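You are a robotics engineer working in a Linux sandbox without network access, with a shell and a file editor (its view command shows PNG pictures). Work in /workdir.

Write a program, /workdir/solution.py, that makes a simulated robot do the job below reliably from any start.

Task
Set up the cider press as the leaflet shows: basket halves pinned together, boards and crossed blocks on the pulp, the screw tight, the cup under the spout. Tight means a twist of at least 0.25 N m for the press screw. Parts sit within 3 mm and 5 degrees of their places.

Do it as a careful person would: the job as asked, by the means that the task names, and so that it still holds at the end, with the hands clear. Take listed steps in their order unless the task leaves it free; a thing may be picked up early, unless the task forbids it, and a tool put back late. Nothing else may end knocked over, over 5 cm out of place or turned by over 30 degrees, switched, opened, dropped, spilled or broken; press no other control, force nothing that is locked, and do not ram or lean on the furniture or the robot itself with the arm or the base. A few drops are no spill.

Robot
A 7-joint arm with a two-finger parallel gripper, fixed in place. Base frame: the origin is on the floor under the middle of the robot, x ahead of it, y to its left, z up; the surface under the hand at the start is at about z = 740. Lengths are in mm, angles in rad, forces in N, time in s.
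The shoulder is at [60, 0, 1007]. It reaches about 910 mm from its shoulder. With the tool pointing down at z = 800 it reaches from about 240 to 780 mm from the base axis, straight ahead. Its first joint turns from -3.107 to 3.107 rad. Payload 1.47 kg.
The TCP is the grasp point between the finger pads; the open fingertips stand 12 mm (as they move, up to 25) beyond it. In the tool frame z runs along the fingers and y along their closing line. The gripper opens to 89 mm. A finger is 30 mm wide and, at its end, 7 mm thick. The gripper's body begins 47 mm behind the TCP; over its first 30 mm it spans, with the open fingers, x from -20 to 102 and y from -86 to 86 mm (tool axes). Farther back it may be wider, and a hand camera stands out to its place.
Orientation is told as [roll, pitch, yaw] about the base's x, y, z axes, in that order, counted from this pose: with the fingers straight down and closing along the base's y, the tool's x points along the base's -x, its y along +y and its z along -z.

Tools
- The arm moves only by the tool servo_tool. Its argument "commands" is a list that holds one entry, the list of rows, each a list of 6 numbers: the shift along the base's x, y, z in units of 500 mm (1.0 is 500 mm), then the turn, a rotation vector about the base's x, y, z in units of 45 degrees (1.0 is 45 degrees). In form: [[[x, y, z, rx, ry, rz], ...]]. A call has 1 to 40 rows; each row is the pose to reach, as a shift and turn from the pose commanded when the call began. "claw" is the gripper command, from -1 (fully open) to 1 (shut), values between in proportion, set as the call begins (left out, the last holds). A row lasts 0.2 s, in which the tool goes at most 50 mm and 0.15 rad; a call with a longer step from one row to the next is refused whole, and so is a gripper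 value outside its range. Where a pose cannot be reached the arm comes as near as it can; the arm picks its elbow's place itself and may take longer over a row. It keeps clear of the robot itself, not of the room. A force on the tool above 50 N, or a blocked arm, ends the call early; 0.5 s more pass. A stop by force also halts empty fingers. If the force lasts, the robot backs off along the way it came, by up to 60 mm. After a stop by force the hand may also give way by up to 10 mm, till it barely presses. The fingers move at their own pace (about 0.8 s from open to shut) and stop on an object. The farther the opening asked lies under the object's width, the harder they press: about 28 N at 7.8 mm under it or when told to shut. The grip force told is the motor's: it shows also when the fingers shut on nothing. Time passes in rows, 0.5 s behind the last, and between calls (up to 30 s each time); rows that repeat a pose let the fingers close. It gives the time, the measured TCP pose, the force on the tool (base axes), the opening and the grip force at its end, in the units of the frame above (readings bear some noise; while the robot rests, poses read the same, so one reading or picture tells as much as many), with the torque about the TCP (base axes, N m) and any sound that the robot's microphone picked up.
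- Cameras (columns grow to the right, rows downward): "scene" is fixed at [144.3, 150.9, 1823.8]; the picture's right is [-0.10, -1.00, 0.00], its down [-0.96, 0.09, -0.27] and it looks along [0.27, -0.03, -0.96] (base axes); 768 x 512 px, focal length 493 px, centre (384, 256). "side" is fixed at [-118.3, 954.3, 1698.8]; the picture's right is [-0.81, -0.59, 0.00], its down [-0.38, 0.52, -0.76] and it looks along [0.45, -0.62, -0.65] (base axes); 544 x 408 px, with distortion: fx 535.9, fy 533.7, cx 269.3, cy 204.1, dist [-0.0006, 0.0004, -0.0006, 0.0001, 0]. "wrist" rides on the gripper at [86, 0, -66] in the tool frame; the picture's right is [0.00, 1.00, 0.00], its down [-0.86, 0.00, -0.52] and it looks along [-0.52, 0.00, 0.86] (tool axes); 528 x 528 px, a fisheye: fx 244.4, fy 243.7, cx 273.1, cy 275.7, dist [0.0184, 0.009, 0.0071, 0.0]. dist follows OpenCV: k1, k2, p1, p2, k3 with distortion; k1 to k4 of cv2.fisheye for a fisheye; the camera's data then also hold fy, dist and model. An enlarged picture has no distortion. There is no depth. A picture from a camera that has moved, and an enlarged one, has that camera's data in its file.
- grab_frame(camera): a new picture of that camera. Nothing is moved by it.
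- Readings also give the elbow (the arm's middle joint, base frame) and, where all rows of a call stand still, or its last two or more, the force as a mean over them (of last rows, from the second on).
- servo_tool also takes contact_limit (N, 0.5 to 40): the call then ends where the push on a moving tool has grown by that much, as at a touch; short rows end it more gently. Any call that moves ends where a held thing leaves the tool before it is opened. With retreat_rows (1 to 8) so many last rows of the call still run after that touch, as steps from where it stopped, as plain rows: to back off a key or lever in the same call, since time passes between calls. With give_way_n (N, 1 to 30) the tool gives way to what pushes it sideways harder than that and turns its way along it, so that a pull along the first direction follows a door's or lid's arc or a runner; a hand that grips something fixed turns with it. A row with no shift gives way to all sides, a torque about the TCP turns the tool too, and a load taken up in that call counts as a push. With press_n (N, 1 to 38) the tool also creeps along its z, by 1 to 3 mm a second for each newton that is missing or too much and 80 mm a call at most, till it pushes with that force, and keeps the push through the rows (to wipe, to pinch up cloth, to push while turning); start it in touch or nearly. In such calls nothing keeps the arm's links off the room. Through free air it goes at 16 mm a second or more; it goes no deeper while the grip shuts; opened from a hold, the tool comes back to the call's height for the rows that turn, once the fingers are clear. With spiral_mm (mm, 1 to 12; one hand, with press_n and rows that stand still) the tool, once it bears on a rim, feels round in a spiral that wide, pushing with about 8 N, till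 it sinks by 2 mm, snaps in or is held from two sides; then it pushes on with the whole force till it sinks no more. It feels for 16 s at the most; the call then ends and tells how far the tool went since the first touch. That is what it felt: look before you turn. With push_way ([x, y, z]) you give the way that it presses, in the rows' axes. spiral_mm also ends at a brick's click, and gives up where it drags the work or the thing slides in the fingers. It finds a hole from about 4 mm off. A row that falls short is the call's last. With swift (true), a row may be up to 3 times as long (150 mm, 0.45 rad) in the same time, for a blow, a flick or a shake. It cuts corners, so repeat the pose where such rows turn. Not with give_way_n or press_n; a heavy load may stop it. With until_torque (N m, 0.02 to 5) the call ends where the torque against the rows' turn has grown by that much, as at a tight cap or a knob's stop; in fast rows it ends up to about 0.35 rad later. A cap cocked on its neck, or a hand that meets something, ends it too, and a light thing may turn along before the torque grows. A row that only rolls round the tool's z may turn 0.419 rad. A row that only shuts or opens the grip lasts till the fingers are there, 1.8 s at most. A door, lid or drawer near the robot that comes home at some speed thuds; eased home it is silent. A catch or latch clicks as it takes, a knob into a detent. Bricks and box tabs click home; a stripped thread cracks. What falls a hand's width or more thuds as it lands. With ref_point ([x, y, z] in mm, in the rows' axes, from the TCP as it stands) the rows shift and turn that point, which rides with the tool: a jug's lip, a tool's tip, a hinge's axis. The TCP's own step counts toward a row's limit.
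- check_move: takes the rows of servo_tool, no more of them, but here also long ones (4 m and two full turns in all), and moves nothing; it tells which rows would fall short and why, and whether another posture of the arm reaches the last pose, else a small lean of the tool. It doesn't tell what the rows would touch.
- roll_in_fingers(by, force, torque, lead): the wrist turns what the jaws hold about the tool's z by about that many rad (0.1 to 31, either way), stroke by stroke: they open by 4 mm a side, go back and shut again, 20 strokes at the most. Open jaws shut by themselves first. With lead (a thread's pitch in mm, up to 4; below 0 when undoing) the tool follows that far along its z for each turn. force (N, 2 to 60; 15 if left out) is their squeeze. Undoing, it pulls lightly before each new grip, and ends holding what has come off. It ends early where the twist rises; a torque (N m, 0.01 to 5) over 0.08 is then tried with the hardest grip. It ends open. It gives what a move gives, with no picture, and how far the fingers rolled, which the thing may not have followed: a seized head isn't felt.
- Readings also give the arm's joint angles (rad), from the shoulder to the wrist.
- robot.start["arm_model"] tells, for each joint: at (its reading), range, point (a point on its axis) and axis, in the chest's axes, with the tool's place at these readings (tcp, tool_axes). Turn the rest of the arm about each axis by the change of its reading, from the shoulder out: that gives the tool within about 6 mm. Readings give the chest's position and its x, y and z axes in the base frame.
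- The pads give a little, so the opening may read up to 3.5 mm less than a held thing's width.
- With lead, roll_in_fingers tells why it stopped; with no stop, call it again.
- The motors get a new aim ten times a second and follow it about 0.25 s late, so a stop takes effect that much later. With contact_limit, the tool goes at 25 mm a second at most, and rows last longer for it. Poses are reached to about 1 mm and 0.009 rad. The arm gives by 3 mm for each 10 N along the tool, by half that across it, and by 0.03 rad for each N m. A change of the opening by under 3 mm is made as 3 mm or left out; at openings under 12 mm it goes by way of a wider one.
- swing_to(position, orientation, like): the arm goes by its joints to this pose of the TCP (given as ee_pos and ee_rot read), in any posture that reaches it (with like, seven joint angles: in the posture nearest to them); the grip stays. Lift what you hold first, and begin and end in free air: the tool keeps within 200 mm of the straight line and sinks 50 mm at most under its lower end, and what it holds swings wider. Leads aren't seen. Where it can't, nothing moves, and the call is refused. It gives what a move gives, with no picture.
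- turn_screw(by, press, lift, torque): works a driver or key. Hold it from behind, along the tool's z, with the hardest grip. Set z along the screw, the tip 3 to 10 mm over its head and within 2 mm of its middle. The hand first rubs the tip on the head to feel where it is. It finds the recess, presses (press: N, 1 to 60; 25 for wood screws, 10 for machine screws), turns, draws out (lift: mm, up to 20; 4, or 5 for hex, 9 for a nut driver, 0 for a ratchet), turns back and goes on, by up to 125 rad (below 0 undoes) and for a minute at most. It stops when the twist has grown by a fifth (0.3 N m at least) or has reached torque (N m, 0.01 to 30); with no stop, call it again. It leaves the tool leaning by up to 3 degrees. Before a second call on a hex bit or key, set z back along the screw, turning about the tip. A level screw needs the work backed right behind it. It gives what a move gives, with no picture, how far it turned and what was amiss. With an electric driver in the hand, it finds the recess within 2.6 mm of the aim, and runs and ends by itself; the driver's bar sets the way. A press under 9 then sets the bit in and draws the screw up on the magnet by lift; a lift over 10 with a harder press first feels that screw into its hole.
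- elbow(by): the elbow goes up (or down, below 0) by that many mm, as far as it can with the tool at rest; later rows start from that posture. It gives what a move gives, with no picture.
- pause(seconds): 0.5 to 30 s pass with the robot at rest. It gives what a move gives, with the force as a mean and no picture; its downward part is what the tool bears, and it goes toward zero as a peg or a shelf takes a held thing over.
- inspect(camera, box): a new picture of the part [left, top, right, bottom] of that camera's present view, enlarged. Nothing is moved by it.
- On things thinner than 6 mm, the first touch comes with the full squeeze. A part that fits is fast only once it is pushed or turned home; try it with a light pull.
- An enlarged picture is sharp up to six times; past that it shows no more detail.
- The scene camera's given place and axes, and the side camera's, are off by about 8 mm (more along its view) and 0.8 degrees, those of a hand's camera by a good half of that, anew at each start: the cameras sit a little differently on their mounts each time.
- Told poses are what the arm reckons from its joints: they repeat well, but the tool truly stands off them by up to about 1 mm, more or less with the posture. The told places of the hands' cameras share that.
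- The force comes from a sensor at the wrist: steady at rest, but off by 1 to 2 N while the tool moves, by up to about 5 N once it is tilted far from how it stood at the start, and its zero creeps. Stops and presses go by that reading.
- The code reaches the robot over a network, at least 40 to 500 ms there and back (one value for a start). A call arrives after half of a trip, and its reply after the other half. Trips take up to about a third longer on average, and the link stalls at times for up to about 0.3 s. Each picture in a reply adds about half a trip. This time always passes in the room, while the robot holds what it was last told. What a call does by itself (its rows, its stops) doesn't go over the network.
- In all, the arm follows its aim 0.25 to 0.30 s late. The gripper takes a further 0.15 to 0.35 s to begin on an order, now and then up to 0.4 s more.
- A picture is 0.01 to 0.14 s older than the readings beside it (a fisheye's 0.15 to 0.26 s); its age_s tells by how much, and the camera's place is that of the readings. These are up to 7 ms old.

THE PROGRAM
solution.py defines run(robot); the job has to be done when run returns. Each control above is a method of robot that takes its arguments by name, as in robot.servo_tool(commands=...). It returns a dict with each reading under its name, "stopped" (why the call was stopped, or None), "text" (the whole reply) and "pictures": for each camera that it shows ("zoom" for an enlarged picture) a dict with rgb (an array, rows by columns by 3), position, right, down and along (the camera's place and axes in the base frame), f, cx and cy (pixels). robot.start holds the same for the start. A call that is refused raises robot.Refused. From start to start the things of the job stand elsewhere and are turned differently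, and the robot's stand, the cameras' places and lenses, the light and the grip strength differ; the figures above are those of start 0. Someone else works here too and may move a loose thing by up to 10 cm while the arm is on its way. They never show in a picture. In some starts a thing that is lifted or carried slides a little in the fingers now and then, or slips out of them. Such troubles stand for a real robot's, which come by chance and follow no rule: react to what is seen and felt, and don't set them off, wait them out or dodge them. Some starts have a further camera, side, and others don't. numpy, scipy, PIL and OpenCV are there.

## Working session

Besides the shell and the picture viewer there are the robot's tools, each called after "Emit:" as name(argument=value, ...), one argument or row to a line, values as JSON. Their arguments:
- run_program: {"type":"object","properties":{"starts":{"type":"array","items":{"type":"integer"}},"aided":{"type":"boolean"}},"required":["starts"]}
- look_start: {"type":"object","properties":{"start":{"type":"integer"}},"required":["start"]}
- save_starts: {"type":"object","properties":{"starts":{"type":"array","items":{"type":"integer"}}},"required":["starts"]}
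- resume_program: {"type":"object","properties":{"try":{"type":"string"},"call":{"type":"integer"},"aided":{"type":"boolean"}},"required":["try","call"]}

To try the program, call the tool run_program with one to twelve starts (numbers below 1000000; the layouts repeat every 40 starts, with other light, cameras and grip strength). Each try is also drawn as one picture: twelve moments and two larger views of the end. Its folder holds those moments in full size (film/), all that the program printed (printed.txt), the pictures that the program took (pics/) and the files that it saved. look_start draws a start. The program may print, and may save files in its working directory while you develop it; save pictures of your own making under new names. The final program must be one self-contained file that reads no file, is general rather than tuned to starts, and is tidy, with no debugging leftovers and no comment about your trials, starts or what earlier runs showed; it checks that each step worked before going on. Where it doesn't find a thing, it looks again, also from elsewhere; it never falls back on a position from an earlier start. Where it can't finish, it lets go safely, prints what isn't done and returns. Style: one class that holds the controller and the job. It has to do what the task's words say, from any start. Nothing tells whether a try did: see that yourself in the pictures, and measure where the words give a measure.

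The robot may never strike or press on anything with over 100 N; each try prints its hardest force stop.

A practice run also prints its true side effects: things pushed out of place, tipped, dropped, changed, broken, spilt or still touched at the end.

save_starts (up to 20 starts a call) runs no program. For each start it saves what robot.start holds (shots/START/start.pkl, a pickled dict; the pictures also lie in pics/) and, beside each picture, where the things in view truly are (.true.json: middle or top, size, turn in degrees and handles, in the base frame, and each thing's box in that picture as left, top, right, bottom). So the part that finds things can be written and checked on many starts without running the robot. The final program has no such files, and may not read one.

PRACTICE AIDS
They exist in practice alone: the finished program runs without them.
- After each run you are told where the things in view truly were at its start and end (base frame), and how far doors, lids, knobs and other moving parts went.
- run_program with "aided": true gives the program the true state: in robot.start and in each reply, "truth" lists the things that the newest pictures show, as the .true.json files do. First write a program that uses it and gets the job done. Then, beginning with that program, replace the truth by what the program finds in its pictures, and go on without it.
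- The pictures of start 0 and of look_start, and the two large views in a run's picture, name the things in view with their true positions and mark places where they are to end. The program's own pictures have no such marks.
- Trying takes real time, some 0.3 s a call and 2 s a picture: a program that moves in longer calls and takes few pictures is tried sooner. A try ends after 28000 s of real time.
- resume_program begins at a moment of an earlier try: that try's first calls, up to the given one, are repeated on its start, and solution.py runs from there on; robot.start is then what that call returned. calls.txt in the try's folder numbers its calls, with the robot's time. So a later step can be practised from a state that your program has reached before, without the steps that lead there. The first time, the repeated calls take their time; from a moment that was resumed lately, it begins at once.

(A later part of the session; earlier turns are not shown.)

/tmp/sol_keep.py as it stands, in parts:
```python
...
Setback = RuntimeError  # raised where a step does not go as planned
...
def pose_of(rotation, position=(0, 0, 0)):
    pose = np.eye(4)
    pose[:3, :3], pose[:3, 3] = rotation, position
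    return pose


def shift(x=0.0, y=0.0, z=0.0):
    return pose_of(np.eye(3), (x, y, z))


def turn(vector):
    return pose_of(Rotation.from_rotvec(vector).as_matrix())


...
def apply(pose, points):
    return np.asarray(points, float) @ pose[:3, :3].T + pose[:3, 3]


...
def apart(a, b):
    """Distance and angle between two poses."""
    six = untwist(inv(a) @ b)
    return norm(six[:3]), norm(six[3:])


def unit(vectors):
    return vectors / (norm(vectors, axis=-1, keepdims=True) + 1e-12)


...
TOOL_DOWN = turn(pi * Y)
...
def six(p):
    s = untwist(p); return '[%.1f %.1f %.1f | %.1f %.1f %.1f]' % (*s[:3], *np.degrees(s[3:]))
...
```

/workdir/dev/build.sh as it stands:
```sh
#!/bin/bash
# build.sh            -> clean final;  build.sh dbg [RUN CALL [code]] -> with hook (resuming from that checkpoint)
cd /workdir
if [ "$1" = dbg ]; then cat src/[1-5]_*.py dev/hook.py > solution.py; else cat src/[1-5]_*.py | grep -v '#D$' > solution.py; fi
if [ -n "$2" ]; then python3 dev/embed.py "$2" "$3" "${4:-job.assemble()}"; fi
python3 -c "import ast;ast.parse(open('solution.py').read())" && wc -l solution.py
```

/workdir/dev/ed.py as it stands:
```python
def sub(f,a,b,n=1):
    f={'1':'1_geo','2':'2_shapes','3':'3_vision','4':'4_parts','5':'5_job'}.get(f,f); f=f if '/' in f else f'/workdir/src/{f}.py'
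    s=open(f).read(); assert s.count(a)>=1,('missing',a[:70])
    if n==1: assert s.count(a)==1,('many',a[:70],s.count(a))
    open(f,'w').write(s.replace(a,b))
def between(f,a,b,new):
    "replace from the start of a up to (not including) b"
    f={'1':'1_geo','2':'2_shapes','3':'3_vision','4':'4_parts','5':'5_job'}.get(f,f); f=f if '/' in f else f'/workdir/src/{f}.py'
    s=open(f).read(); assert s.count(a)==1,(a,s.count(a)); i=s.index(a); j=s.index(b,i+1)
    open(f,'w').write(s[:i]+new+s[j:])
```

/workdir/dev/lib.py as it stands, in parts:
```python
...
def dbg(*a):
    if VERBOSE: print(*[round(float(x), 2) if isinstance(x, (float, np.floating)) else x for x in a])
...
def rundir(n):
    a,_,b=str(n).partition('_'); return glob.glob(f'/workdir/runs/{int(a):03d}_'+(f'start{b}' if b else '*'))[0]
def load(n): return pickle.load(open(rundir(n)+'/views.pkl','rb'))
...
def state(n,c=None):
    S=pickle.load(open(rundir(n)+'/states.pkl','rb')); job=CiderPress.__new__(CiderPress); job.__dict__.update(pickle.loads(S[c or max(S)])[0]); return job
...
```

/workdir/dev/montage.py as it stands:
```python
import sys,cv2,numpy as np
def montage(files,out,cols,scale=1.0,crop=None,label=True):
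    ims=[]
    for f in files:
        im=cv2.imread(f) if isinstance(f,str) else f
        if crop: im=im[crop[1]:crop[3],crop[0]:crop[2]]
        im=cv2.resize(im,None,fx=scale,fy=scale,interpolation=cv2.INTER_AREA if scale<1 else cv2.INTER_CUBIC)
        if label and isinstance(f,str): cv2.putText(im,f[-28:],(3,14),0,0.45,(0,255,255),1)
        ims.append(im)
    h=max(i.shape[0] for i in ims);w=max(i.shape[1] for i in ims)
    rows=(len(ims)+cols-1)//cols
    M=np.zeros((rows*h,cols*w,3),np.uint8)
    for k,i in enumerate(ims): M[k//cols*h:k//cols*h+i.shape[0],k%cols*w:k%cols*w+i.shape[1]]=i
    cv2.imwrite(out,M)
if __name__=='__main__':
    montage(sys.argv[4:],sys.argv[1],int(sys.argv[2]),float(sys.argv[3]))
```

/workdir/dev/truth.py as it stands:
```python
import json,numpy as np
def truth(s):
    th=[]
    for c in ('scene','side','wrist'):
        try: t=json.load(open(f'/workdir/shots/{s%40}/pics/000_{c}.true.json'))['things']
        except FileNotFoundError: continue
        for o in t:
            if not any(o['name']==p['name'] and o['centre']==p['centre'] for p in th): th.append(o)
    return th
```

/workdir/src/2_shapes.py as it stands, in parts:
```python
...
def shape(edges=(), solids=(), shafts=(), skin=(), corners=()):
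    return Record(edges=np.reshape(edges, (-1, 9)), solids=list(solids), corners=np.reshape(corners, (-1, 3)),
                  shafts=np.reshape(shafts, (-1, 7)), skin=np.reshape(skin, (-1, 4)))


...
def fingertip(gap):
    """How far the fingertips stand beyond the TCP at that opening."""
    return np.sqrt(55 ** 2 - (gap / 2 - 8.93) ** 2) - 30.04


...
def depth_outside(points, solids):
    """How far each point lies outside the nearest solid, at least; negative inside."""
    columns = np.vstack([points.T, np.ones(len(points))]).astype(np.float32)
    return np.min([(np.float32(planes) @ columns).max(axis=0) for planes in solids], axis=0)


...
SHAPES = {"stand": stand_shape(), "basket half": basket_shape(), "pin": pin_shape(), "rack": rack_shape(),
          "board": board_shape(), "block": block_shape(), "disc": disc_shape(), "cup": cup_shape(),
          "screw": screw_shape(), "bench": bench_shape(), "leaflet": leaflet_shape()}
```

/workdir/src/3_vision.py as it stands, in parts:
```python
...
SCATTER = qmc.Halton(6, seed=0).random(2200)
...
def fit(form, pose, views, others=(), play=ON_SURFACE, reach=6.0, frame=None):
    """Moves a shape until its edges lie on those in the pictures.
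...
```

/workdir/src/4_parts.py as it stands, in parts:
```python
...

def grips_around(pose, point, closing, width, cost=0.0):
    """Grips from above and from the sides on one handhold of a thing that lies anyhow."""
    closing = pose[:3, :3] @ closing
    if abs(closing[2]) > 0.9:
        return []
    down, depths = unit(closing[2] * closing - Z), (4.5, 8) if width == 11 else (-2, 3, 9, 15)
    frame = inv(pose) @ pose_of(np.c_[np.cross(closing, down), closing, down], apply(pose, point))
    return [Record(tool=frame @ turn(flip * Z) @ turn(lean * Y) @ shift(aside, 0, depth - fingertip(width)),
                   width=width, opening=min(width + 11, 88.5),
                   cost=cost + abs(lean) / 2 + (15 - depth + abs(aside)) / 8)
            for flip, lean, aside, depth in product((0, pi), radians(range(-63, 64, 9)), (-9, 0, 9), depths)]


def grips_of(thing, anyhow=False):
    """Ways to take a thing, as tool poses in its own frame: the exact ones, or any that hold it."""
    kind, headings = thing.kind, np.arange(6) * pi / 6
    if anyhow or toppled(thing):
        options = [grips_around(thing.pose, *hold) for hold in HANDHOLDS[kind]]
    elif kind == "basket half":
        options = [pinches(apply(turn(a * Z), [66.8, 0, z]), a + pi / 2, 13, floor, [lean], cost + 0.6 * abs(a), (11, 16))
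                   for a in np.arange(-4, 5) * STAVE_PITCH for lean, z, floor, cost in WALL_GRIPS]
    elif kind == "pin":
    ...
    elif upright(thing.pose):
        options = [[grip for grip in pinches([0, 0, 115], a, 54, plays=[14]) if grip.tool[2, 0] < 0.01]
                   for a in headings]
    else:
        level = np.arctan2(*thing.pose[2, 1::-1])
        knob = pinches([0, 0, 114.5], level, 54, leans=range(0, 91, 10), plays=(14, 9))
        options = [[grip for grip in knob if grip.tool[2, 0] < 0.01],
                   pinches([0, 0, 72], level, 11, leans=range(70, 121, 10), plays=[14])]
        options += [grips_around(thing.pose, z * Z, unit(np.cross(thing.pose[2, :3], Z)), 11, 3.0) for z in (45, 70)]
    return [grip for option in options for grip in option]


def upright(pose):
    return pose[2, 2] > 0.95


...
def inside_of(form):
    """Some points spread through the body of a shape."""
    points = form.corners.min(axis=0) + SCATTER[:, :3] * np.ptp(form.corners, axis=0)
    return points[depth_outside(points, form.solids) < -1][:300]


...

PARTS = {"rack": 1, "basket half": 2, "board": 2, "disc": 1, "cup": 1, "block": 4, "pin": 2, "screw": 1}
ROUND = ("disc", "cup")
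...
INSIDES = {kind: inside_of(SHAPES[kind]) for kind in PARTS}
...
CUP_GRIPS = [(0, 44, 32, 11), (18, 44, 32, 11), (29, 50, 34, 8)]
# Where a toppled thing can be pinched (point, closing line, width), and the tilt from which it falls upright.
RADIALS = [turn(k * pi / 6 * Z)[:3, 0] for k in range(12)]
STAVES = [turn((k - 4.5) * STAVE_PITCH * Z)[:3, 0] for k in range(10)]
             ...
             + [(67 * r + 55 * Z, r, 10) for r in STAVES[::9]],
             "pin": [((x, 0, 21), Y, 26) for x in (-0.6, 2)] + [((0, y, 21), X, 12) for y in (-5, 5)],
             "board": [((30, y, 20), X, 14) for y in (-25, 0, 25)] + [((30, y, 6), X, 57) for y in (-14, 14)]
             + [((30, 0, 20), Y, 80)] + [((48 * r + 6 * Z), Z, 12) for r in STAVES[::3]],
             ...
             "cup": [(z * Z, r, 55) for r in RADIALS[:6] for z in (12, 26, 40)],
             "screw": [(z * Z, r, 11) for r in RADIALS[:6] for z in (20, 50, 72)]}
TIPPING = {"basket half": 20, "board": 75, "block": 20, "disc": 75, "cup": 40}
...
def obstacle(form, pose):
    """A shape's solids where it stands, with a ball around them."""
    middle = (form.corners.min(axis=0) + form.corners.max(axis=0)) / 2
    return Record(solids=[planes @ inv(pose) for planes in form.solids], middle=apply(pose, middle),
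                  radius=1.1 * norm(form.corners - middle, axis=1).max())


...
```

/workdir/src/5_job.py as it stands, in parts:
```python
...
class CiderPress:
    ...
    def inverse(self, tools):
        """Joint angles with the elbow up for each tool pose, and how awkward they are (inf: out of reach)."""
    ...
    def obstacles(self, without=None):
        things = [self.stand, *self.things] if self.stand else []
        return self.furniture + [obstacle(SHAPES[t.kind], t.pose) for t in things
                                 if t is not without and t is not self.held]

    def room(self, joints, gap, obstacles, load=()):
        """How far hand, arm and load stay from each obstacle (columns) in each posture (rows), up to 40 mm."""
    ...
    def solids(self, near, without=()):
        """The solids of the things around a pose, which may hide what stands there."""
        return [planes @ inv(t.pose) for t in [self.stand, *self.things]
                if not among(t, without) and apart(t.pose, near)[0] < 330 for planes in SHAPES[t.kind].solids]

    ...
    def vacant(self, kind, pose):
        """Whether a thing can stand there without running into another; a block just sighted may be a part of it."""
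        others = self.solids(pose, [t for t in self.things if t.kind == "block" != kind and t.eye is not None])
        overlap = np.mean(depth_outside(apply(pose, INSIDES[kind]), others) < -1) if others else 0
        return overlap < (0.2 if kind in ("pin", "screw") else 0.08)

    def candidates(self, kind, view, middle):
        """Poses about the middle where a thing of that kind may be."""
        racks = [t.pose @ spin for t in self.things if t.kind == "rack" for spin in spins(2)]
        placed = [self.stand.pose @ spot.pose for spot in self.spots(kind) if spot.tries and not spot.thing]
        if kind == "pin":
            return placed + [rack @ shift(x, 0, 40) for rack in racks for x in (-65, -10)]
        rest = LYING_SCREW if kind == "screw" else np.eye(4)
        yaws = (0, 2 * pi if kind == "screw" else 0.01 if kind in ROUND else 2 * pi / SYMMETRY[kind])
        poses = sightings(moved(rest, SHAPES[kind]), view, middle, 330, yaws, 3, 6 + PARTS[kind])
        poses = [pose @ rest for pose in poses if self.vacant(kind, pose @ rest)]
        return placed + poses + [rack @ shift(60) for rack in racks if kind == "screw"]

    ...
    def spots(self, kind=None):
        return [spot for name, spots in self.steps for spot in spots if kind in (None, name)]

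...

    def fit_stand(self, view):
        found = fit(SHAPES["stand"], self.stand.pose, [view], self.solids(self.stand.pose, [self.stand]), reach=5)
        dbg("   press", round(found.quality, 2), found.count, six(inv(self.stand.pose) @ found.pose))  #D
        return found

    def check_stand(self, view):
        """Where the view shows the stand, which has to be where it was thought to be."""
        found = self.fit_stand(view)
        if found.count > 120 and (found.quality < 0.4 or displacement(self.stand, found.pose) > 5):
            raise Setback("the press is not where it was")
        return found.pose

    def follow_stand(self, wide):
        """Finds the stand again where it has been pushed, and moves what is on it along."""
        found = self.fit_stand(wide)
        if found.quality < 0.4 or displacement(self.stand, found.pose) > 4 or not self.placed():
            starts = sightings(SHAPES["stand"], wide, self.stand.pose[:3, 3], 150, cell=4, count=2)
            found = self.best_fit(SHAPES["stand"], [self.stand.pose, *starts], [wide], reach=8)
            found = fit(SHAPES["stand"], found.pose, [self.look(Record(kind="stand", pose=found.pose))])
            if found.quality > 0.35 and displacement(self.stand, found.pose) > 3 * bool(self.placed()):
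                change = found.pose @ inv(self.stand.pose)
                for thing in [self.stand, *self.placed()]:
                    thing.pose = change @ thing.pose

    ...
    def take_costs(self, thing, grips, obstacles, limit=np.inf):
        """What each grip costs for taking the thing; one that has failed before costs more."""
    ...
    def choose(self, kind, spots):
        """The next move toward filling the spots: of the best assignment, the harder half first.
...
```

```bash
cd /workdir/dev; export OMP_NUM_THREADS=1; cat > /tmp/e.py <<'E'
from ed import *
between('4','def grips_around(','def grips_of(','''def grips_around(pose, point, closing, width, cost=0.0, depths=(-2, 3, 9, 15), play=11):
    """Grips from above and from the sides on one handhold of a thing that lies anyhow."""
    closing = pose[:3, :3] @ closing
    if abs(closing[2]) > 0.9:
        return []
    down = unit(closing[2] * closing - Z)
    frame = inv(pose) @ pose_of(np.c_[np.cross(closing, down), closing, down], apply(pose, point))
    return [Record(tool=frame @ turn(flip * Z) @ turn(lean * Y) @ shift(aside, 0, depth - fingertip(width)),
                   width=width, opening=min(width + play, 88.5),
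                   cost=cost + abs(lean) / 2 + (15 - depth + abs(aside)) / 8)
            for flip, lean, aside, depth in product((0, pi), radians(range(-63, 64, 9)), (-9, 0, 9), depths)]


''')
sub('4','''        options += [grips_around(thing.pose, z * Z, unit(np.cross(thing.pose[2, :3], Z)), 11, 3.0) for z in (45, 70)]''',
'''        across = unit(np.cross(thing.pose[2, :3], Z))
        options += [grips_around(thing.pose, z * Z, across, 11, 3.0, ON_SHAFT) for z in (45, 70)]''')
sub('4','''# Where a toppled thing can be pinched (point, closing line, width), and the tilt from which it falls upright.
''','''# Where a toppled thing can be pinched (as grips_around takes it), and the tilt from which it falls upright.
ON_SHAFT = (4.5, 8)
''')
sub('4','''"screw": [(z * Z, r, 11) for r in RADIALS[:6] for z in (20, 50, 72)]}''','''"screw": [(z * Z, r, 11, 0, ON_SHAFT) for r in RADIALS[:6] for z in (20, 50, 72)]}''')
sub('4','''             "pin": [((x, 0, 21), Y, 26) for x in (-0.6, 2)] + [((0, y, 21), X, 12) for y in (-5, 5)],
''','''             "pin": [(*hold, *style) for style in ((), (1.5, (-1, 1.5, 4, 8), 6))
                     for hold in [((x, 0, 21), Y, 26) for x in (-0.6, 2)] + [((0, y, 21), X, 12) for y in (-5, 5)]],
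''')
sub('4','''    """Some points spread through the body of a shape."""
    points = form.corners.min(axis=0) + SCATTER[:, :3] * np.ptp(form.corners, axis=0)
    return points[depth_outside(points, form.solids) < -1][:300]''','''    """Some points spread through the body of a shape, without a pin's prongs."""
    points = form.corners.min(axis=0) + SCATTER[:, :3] * np.ptp(form.corners, axis=0)
    return points[(depth_outside(points, form.solids) < -1) & (points[:, 2] > 0)][:300]''')
sub('4','"block": 4, "pin": 2, "screw": 1}','"block": 4, "screw": 1, "pin": 2}')
sub('5','''return overlap < (0.2 if kind in ("pin", "screw") else 0.08)''','''return overlap < (0.2 if kind == "screw" else 0.08)''')
between('5','    def fit_stand(','    def follow_stand(','''    def fit_stand(self, view):
        found = fit(SHAPES["stand"], self.stand.pose, [view], self.solids(self.stand.pose, [self.stand]), reach=5)  #D
        dbg("   press", round(found.quality, 2), found.count, six(inv(self.stand.pose) @ found.pose))  #D
        return found  #D
        return fit(SHAPES["stand"], self.stand.pose, [view], self.solids(self.stand.pose, [self.stand]), reach=5)

    def check_stand(self, view):
        """Where the view shows the stand, which has to be where it was thought to be."""
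        found = self.fit_stand(view)
        way, angle = apart(found.pose, self.stand.pose)
        if found.count > 120 and (found.quality < 0.4 or way > 4 or angle > 0.035):
            raise Setback("the press is not where it was")
        return found.pose

''')
E
PYTHONPATH=.:$PYTHONPATH python3 /tmp/e.py; cat > /tmp/t.py <<'E'
from lib import *
# overlap of a ghost pin with the screw in the rack
job=state('34_84',223)
print([t.kind for t in job.things])
rack=[t for t in job.things if t.kind=='rack'][0]
scr=obstacle(SHAPES['screw'],rack.pose@shift(60)).solids
for dx in (0,1.5,3):
  pose=rack.pose@shift(65+dx,0,40); print(np.mean(depth_outside(apply(pose,INSIDES['pin']),scr)<-1))
S=pickle.load(open(rundir('34_84')+'/states.pkl','rb')); print(list(S))
E
PYTHONPATH=.:$PYTHONPATH python3 /tmp/t.py; grep -n "identify pin\|SETBACK\|INJECT" ../runs/034_start84/dbg.txt | cut -c1-170 | head -20
```

```text
['basket half', 'board', 'cup', 'block', 'block', 'block', 'block', 'rack', 'board', 'disc', 'pin', 'screw', 'basket half', 'pin']
0.10666666666666667
0.05333333333333334
0.013333333333333334
[71, 97, 129, 155, 223, 260, 290, 312, 413, 435, 541, 624]
25: 83 SETBACK the basket half has slipped out
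76:168 INJECT pin [508.  87. 241.]
77:170 SETBACK injected
90:220    identify pin 4 [574. 112.   6.] 0.46 247 [628.4 75.6 766.4 | -173.6 0.8 19.3] E(81.0 -29.2 -140.6) z26.4
91:220    identify pin 4 [570. 112.  30.] 0.35 247 [597.5 153.8 813.8 | 57.3 47.2 104.5] E(52.3 49.1 -90.3) z73.8
92:220    identify pin 4 [559. 110.  88.] 0.45 314 [588.1 138.7 866.8 | 164.0 39.9 44.9] E(42.1 33.7 -39.9) z126.8
93:220    identify pin 4 [545. 109. 165.] 0.77 610 [546.3 107.5 905.9 | 40.2 81.6 -40.6] E(0.5 0.9 0.9) z165.9
100:223 SETBACK no grip was found for the pin
139:296 SETBACK something has been moved near the screw
141:307    identify pin 1 [ 285. -208.    6.] 0.54 94 [323.7 -170.0 776.0 | 11.6 -19.8 -176.0] E(-176.6 -188.5 -146.1) z36.0
150:317 SETBACK something has been moved near the pin
161:366    identify pin 4 [893. -89.   6.] 0.34 417 [906.2 -104.8 741.3 | -168.0 -0.9 -56.5] E(360.4 -209.7 -165.3) z1.3
164:382    identify pin 4 [ 206. -215.    6.] 0.3 442 [150.2 -169.6 762.7 | 75.8 47.3 87.5] E(-347.9 -188.8 -160.9) z22.7
170:397    identify pin 4 [ 327. -198.    6.] 0.35 559 [348.0 -152.8 770.1 | 164.4 -2.0 5.6] E(-151.9 -172.3 -155.8) z30.1
171:397    identify pin 4 [ 333. -163.   30.] 0.34 583 [347.7 -126.9 804.5 | 169.3 -0.7 2.9] E(-152.2 -146.3 -121.5) z64.5
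173:409    identify pin 4 [569. 170.   6.] 0.29 326 [596.7 197.9 749.4 | 60.4 68.7 59.7] E(51.7 92.7 -155.5) z9.4
174:409    identify pin 4 [565. 167.  30.] 0.38 261 [524.7 206.7 785.0 | 73.3 -89.2 -72.1] E(-24.1 102.2 -120.4) z45.0
175:409    identify pin 4 [555. 158.  88.] 0.46 293 [596.4 132.5 863.7 | 145.2 24.2 -9.8] E(49.3 26.4 -42.9) z123.7
176:409    identify pin 4 [542. 146. 165.] 0.76 634 [546.3 107.7 906.6 | 41.1 82.0 -40.1] E(0.5 1.1 1.6) z166.6
183:413 SETBACK no grip was found for the pin
```

```bash
cd /workdir/dev; export OMP_NUM_THREADS=1; cat > /tmp/e.py <<'E'
from ed import *
sub('5','''            return placed + [rack @ shift(x, 0, 40) for rack in racks for x in (-65, -10)]
''','''            seats = [rack @ shift(x, 0, 40) for rack in racks for x in (-65, -10)]
            return placed + [seat for seat in seats if depth_outside(apply(seat, [15 * Z]), self.solids(seat)) > 6]
''')
E
PYTHONPATH=.:$PYTHONPATH python3 /tmp/e.py; cat > /tmp/t.py <<'E'
from lib import *
job=state('34_84',223)
pin=job.things[-1]; print(six(inv(job.stand.pose)@pin.pose))
t=time.time()
g=grips_of(pin); c=job.take_costs(pin,g,job.obstacles()); print(len(g),np.isfinite(c).sum(),np.sort(c)[:5],time.time()-t)
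for k in np.argsort(c)[:3]: print(six(inv(job.stand.pose)@pin.pose@g[k].tool@TOOL_DOWN),g[k].opening)
p=job.choose('pin',[s for s in job.spots('pin') if not s.thing]); print(p.cost,p.spot,p.thing is pin,time.time()-t)
E
PYTHONPATH=.:$PYTHONPATH python3 /tmp/t.py
```

```text
[-28.5 -12.0 165.9 | -102.0 38.3 105.2]
1440 0 [inf inf inf inf inf] 4.145534515380859
[-29.3 -11.1 187.3 | 74.8 -27.1 121.6] 37
[-32.7 -8.2 185.0 | 74.8 -27.1 121.6] 37
[-36.8 -4.7 182.3 | 74.8 -27.1 121.6] 37Traceback (most recent call last):
  File "/tmp/t.py", line 7, in <module>
    p=job.choose('pin',[s for s in job.spots('pin') if not s.thing]); print(p.cost,p.spot,p.thing is pin,time.time()-t)
  File "/workdir/src/5_job.py", line 895, in choose
    raise Setback(f"no grip was found for the {kind}")
RuntimeError: no grip was found for the pin
```

```bash
cd /workdir/dev; export OMP_NUM_THREADS=1; cat > /tmp/t.py <<'E'
from lib import *
job=state('34_84',223)
pin=job.things[-1]; S=inv(job.stand.pose)
print('grip centre',apply(S@pin.pose,[0,0,21]),'y',(S@pin.pose)[:3,1],'z',(S@pin.pose)[:3,2])
g=grips_of(pin); ob=job.obstacles(); names=['bench','col','mast']+['f']*(len(job.furniture)-3)+['stand']+[t.kind for t in job.things]
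out=[]
for k,gr in enumerate(g):
    tool=pin.pose@gr.tool; j,s=job.inverse([tool,tool@shift(z=-35),tool@shift(z=-70)])
    if np.isinf(s.max()): continue
    r=job.room(j,gr.opening,ob); out.append((r.min(),k,r.min(axis=0),r.min(axis=1)))
out.sort(key=lambda o:-o[0])
for r,k,rr,rp in out[:8]: print(round(r,1),g[k].opening,round(g[k].cost,1),six(S@pin.pose@g[k].tool@TOOL_DOWN),[(n,round(x,1)) for n,x in zip(names,rr) if x<3],rp)
E
PYTHONPATH=.:$PYTHONPATH python3 /tmp/t.py
```

```text
grip centre [-44.47   1.7  166.47] y [-0.65 -0.76  0.01] z [-0.76  0.65  0.03]
-2.1 32 4.8 [-31.8 -8.9 188.8 | 22.1 -7.5 137.8] [('stand', np.float64(0.7)), ('basket half', np.float64(-2.1)), ('pin', np.float64(-1.3))] [-2.1  8.1 34. ]
-2.1 32 4.8 [-31.8 -8.9 188.8 | 5.9 17.4 -40.4] [('stand', np.float64(0.7)), ('basket half', np.float64(-2.1)), ('pin', np.float64(-1.3))] [-2.1  8.1 34. ]
-2.2 32 4.8 [-31.9 -8.9 186.2 | 22.1 -7.5 137.8] [('stand', np.float64(-1.9)), ('basket half', np.float64(-2.2)), ('pin', np.float64(-1.7))] [-2.16  6.44 31.4 ]
-2.2 32 4.8 [-31.9 -8.9 186.2 | 5.9 17.4 -40.4] [('stand', np.float64(-1.9)), ('basket half', np.float64(-2.2)), ('pin', np.float64(-1.7))] [-2.16  6.44 31.4 ]
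-2.4 32 4.7 [-34.5 -6.6 191.1 | 11.2 -3.5 138.9] [('basket half', np.float64(-2.4)), ('pin', np.float64(-0.8))] [-2.38  8.45 40.  ]
-2.4 32 4.7 [-34.5 -6.6 191.1 | 2.7 8.8 -40.6] [('basket half', np.float64(-2.4)), ('pin', np.float64(-0.8))] [-2.38  8.45 40.  ]
-2.4 32 4.7 [-34.6 -6.5 188.5 | 11.2 -3.5 138.9] [('stand', np.float64(1.8)), ('basket half', np.float64(-2.4)), ('pin', np.float64(-1.2))] [-2.44  6.52 37.67]
-2.4 32 4.7 [-34.6 -6.5 188.5 | 2.7 8.8 -40.6] [('stand', np.float64(1.8)), ('basket half', np.float64(-2.4)), ('pin', np.float64(-1.2))] [-2.44  6.52 37.67]
```

```bash
cd /workdir/dev; export OMP_NUM_THREADS=1; cat > /tmp/e.py <<'E'
from ed import *
between('4','''             "pin": [(*hold, *style)''','''             "board": [((30, y, 20), X, 14)''','''             "pin": [((x, 0, 21), Y, 26) for x in (-0.6, 2)] + [((0, y, 21), X, 12) for y in (-5, 5)]
             + [((0, 0, 3), Y, 35, 2, (1.5, 4), 7)],
''')
E
PYTHONPATH=.:$PYTHONPATH python3 /tmp/e.py; cat > /tmp/t.py <<'E'
from lib import *
job=state('34_84',223)
pin=job.things[-1]; print(six(inv(job.stand.pose)@pin.pose))
t=time.time()
g=grips_of(pin); c=job.take_costs(pin,g,job.obstacles()); print(len(g),np.isfinite(c).sum(),np.sort(c)[:5],time.time()-t)
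for k in np.argsort(c)[:3]: print(six(inv(job.stand.pose)@pin.pose@g[k].tool@TOOL_DOWN),g[k].opening)
p=job.choose('pin',[s for s in job.spots('pin') if not s.thing]); print(p.cost,p.spot,p.thing is pin,six(p.target),time.time()-t)
E
PYTHONPATH=.:$PYTHONPATH python3 /tmp/t.py
```

```text
[-28.5 -12.0 165.9 | -102.0 38.3 105.2]
900 0 [inf inf inf inf inf] 2.3813328742980957
[-29.3 -11.1 187.3 | 74.8 -27.1 121.6] 37
[-32.7 -8.2 185.0 | 74.8 -27.1 121.6] 37
[-36.8 -4.7 182.3 | 74.8 -27.1 121.6] 37Traceback (most recent call last):
  File "/tmp/t.py", line 7, in <module>
    p=job.choose('pin',[s for s in job.spots('pin') if not s.thing]); print(p.cost,p.spot,p.thing is pin,six(p.target),time.time()-t)
  File "/workdir/src/5_job.py", line 895, in choose
    raise Setback(f"no grip was found for the {kind}")
RuntimeError: no grip was found for the pin
```

```bash
cd /workdir/dev; export OMP_NUM_THREADS=1; cat > /tmp/t.py <<'E'
from lib import *
job=state('34_84',223)
pin=job.things[-1]; S=inv(job.stand.pose)
ob=job.obstacles(); names=['bench','col','mast']+['f']*(len(job.furniture)-3)+['stand']+[t.kind for t in job.things]
for g in (grips_around(pin.pose,(0,0,3),Y,35,2,(1.5,4),7),grips_around(pin.pose,(0,0,-14),Y,29,2,(1.5,4,5.5),7)):
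  out=[]
  for k,gr in enumerate(g):
    tool=pin.pose@gr.tool; j,s=job.inverse([tool,tool@shift(z=-35),tool@shift(z=-70)])
    if np.isinf(s.max()): continue
    r=job.room(j,gr.opening,ob); out.append((r.min(),k,r.min(axis=0),r.min(axis=1)))
  out.sort(key=lambda o:-o[0])
  for r,k,rr,rp in out[:4]: print(round(r,1),g[k].opening,round(g[k].cost,1),six(S@pin.pose@g[k].tool@TOOL_DOWN),[(n,round(float(x),1)) for n,x in zip(names,rr) if x<3],rp)
E
PYTHONPATH=.:$PYTHONPATH python3 /tmp/t.py
```

```text
-0.7 42 4.9 [-21.3 -18.0 187.1 | 11.2 -3.5 138.9] [('stand', 1.2), ('basket half', -0.7)] [-0.7   6.35 37.11]
-0.7 42 4.9 [-21.3 -18.0 187.1 | 2.7 8.8 -40.6] [('stand', 1.2), ('basket half', -0.7)] [-0.7   6.35 37.11]
-1.3 42 4.6 [-21.6 -17.8 184.6 | 11.2 -3.5 138.9] [('stand', -1.3), ('basket half', -1.0)] [-1.32  4.83 34.64]
-1.3 42 4.6 [-21.6 -17.8 184.6 | 2.7 8.8 -40.6] [('stand', -1.3), ('basket half', -1.0)] [-1.32  4.83 34.64]
2.3 36 5.0 [-16.7 -21.9 190.3 | -21.6 8.7 138.0] [('stand', 2.5), ('basket half', 2.3)] [ 2.3   7.83 35.42]
2.3 36 5.0 [-16.7 -21.9 190.3 | -6.9 -17.1 -40.2] [('stand', 2.5), ('basket half', 2.3)] [ 2.3   7.83 35.42]
1.6 36 4.5 [-11.0 -26.8 186.2 | 0.2 0.6 139.3] [('stand', 1.8), ('basket half', 1.6)] [ 1.63  5.78 38.21]
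1.6 36 4.5 [-11.0 -26.8 186.2 | -0.5 0.2 -40.7] [('stand', 1.8), ('basket half', 1.6)] [ 1.63  5.78 38.21]
```

```bash
cd /workdir/dev; export OMP_NUM_THREADS=1; cat > /tmp/e.py <<'E'
from ed import *
sub('4','''             + [((0, 0, 3), Y, 35, 2, (1.5, 4), 7)],
''','''             + [((0, 0, z), Y, width, 2, (1.5, 4), 7) for z, width in ((3, 35), (-14, 29))],
''')
E
PYTHONPATH=.:$PYTHONPATH python3 /tmp/e.py; cat > /tmp/t.py <<'E'
from lib import *
job=state('34_84',223)
pin=job.things[-1]; print(six(inv(job.stand.pose)@pin.pose))
t=time.time()
p=job.choose('pin',[s for s in job.spots('pin') if not s.thing]); print(p.cost,p.spot,p.thing is pin,six(p.target),six(p.grip.tool@TOOL_DOWN),time.time()-t)
E
PYTHONPATH=.:$PYTHONPATH python3 /tmp/t.py; ./build.sh dbg
```

```text
[-28.5 -12.0 165.9 | -102.0 38.3 105.2]
16.33821128396613 None True [516.9 -180.0 745.9 | 0.0 90.0 -0.0] [-23.4 0.0 -22.4 | 125.5 -0.0 -129.0] 28.444992065429688
2163 solution.py
```

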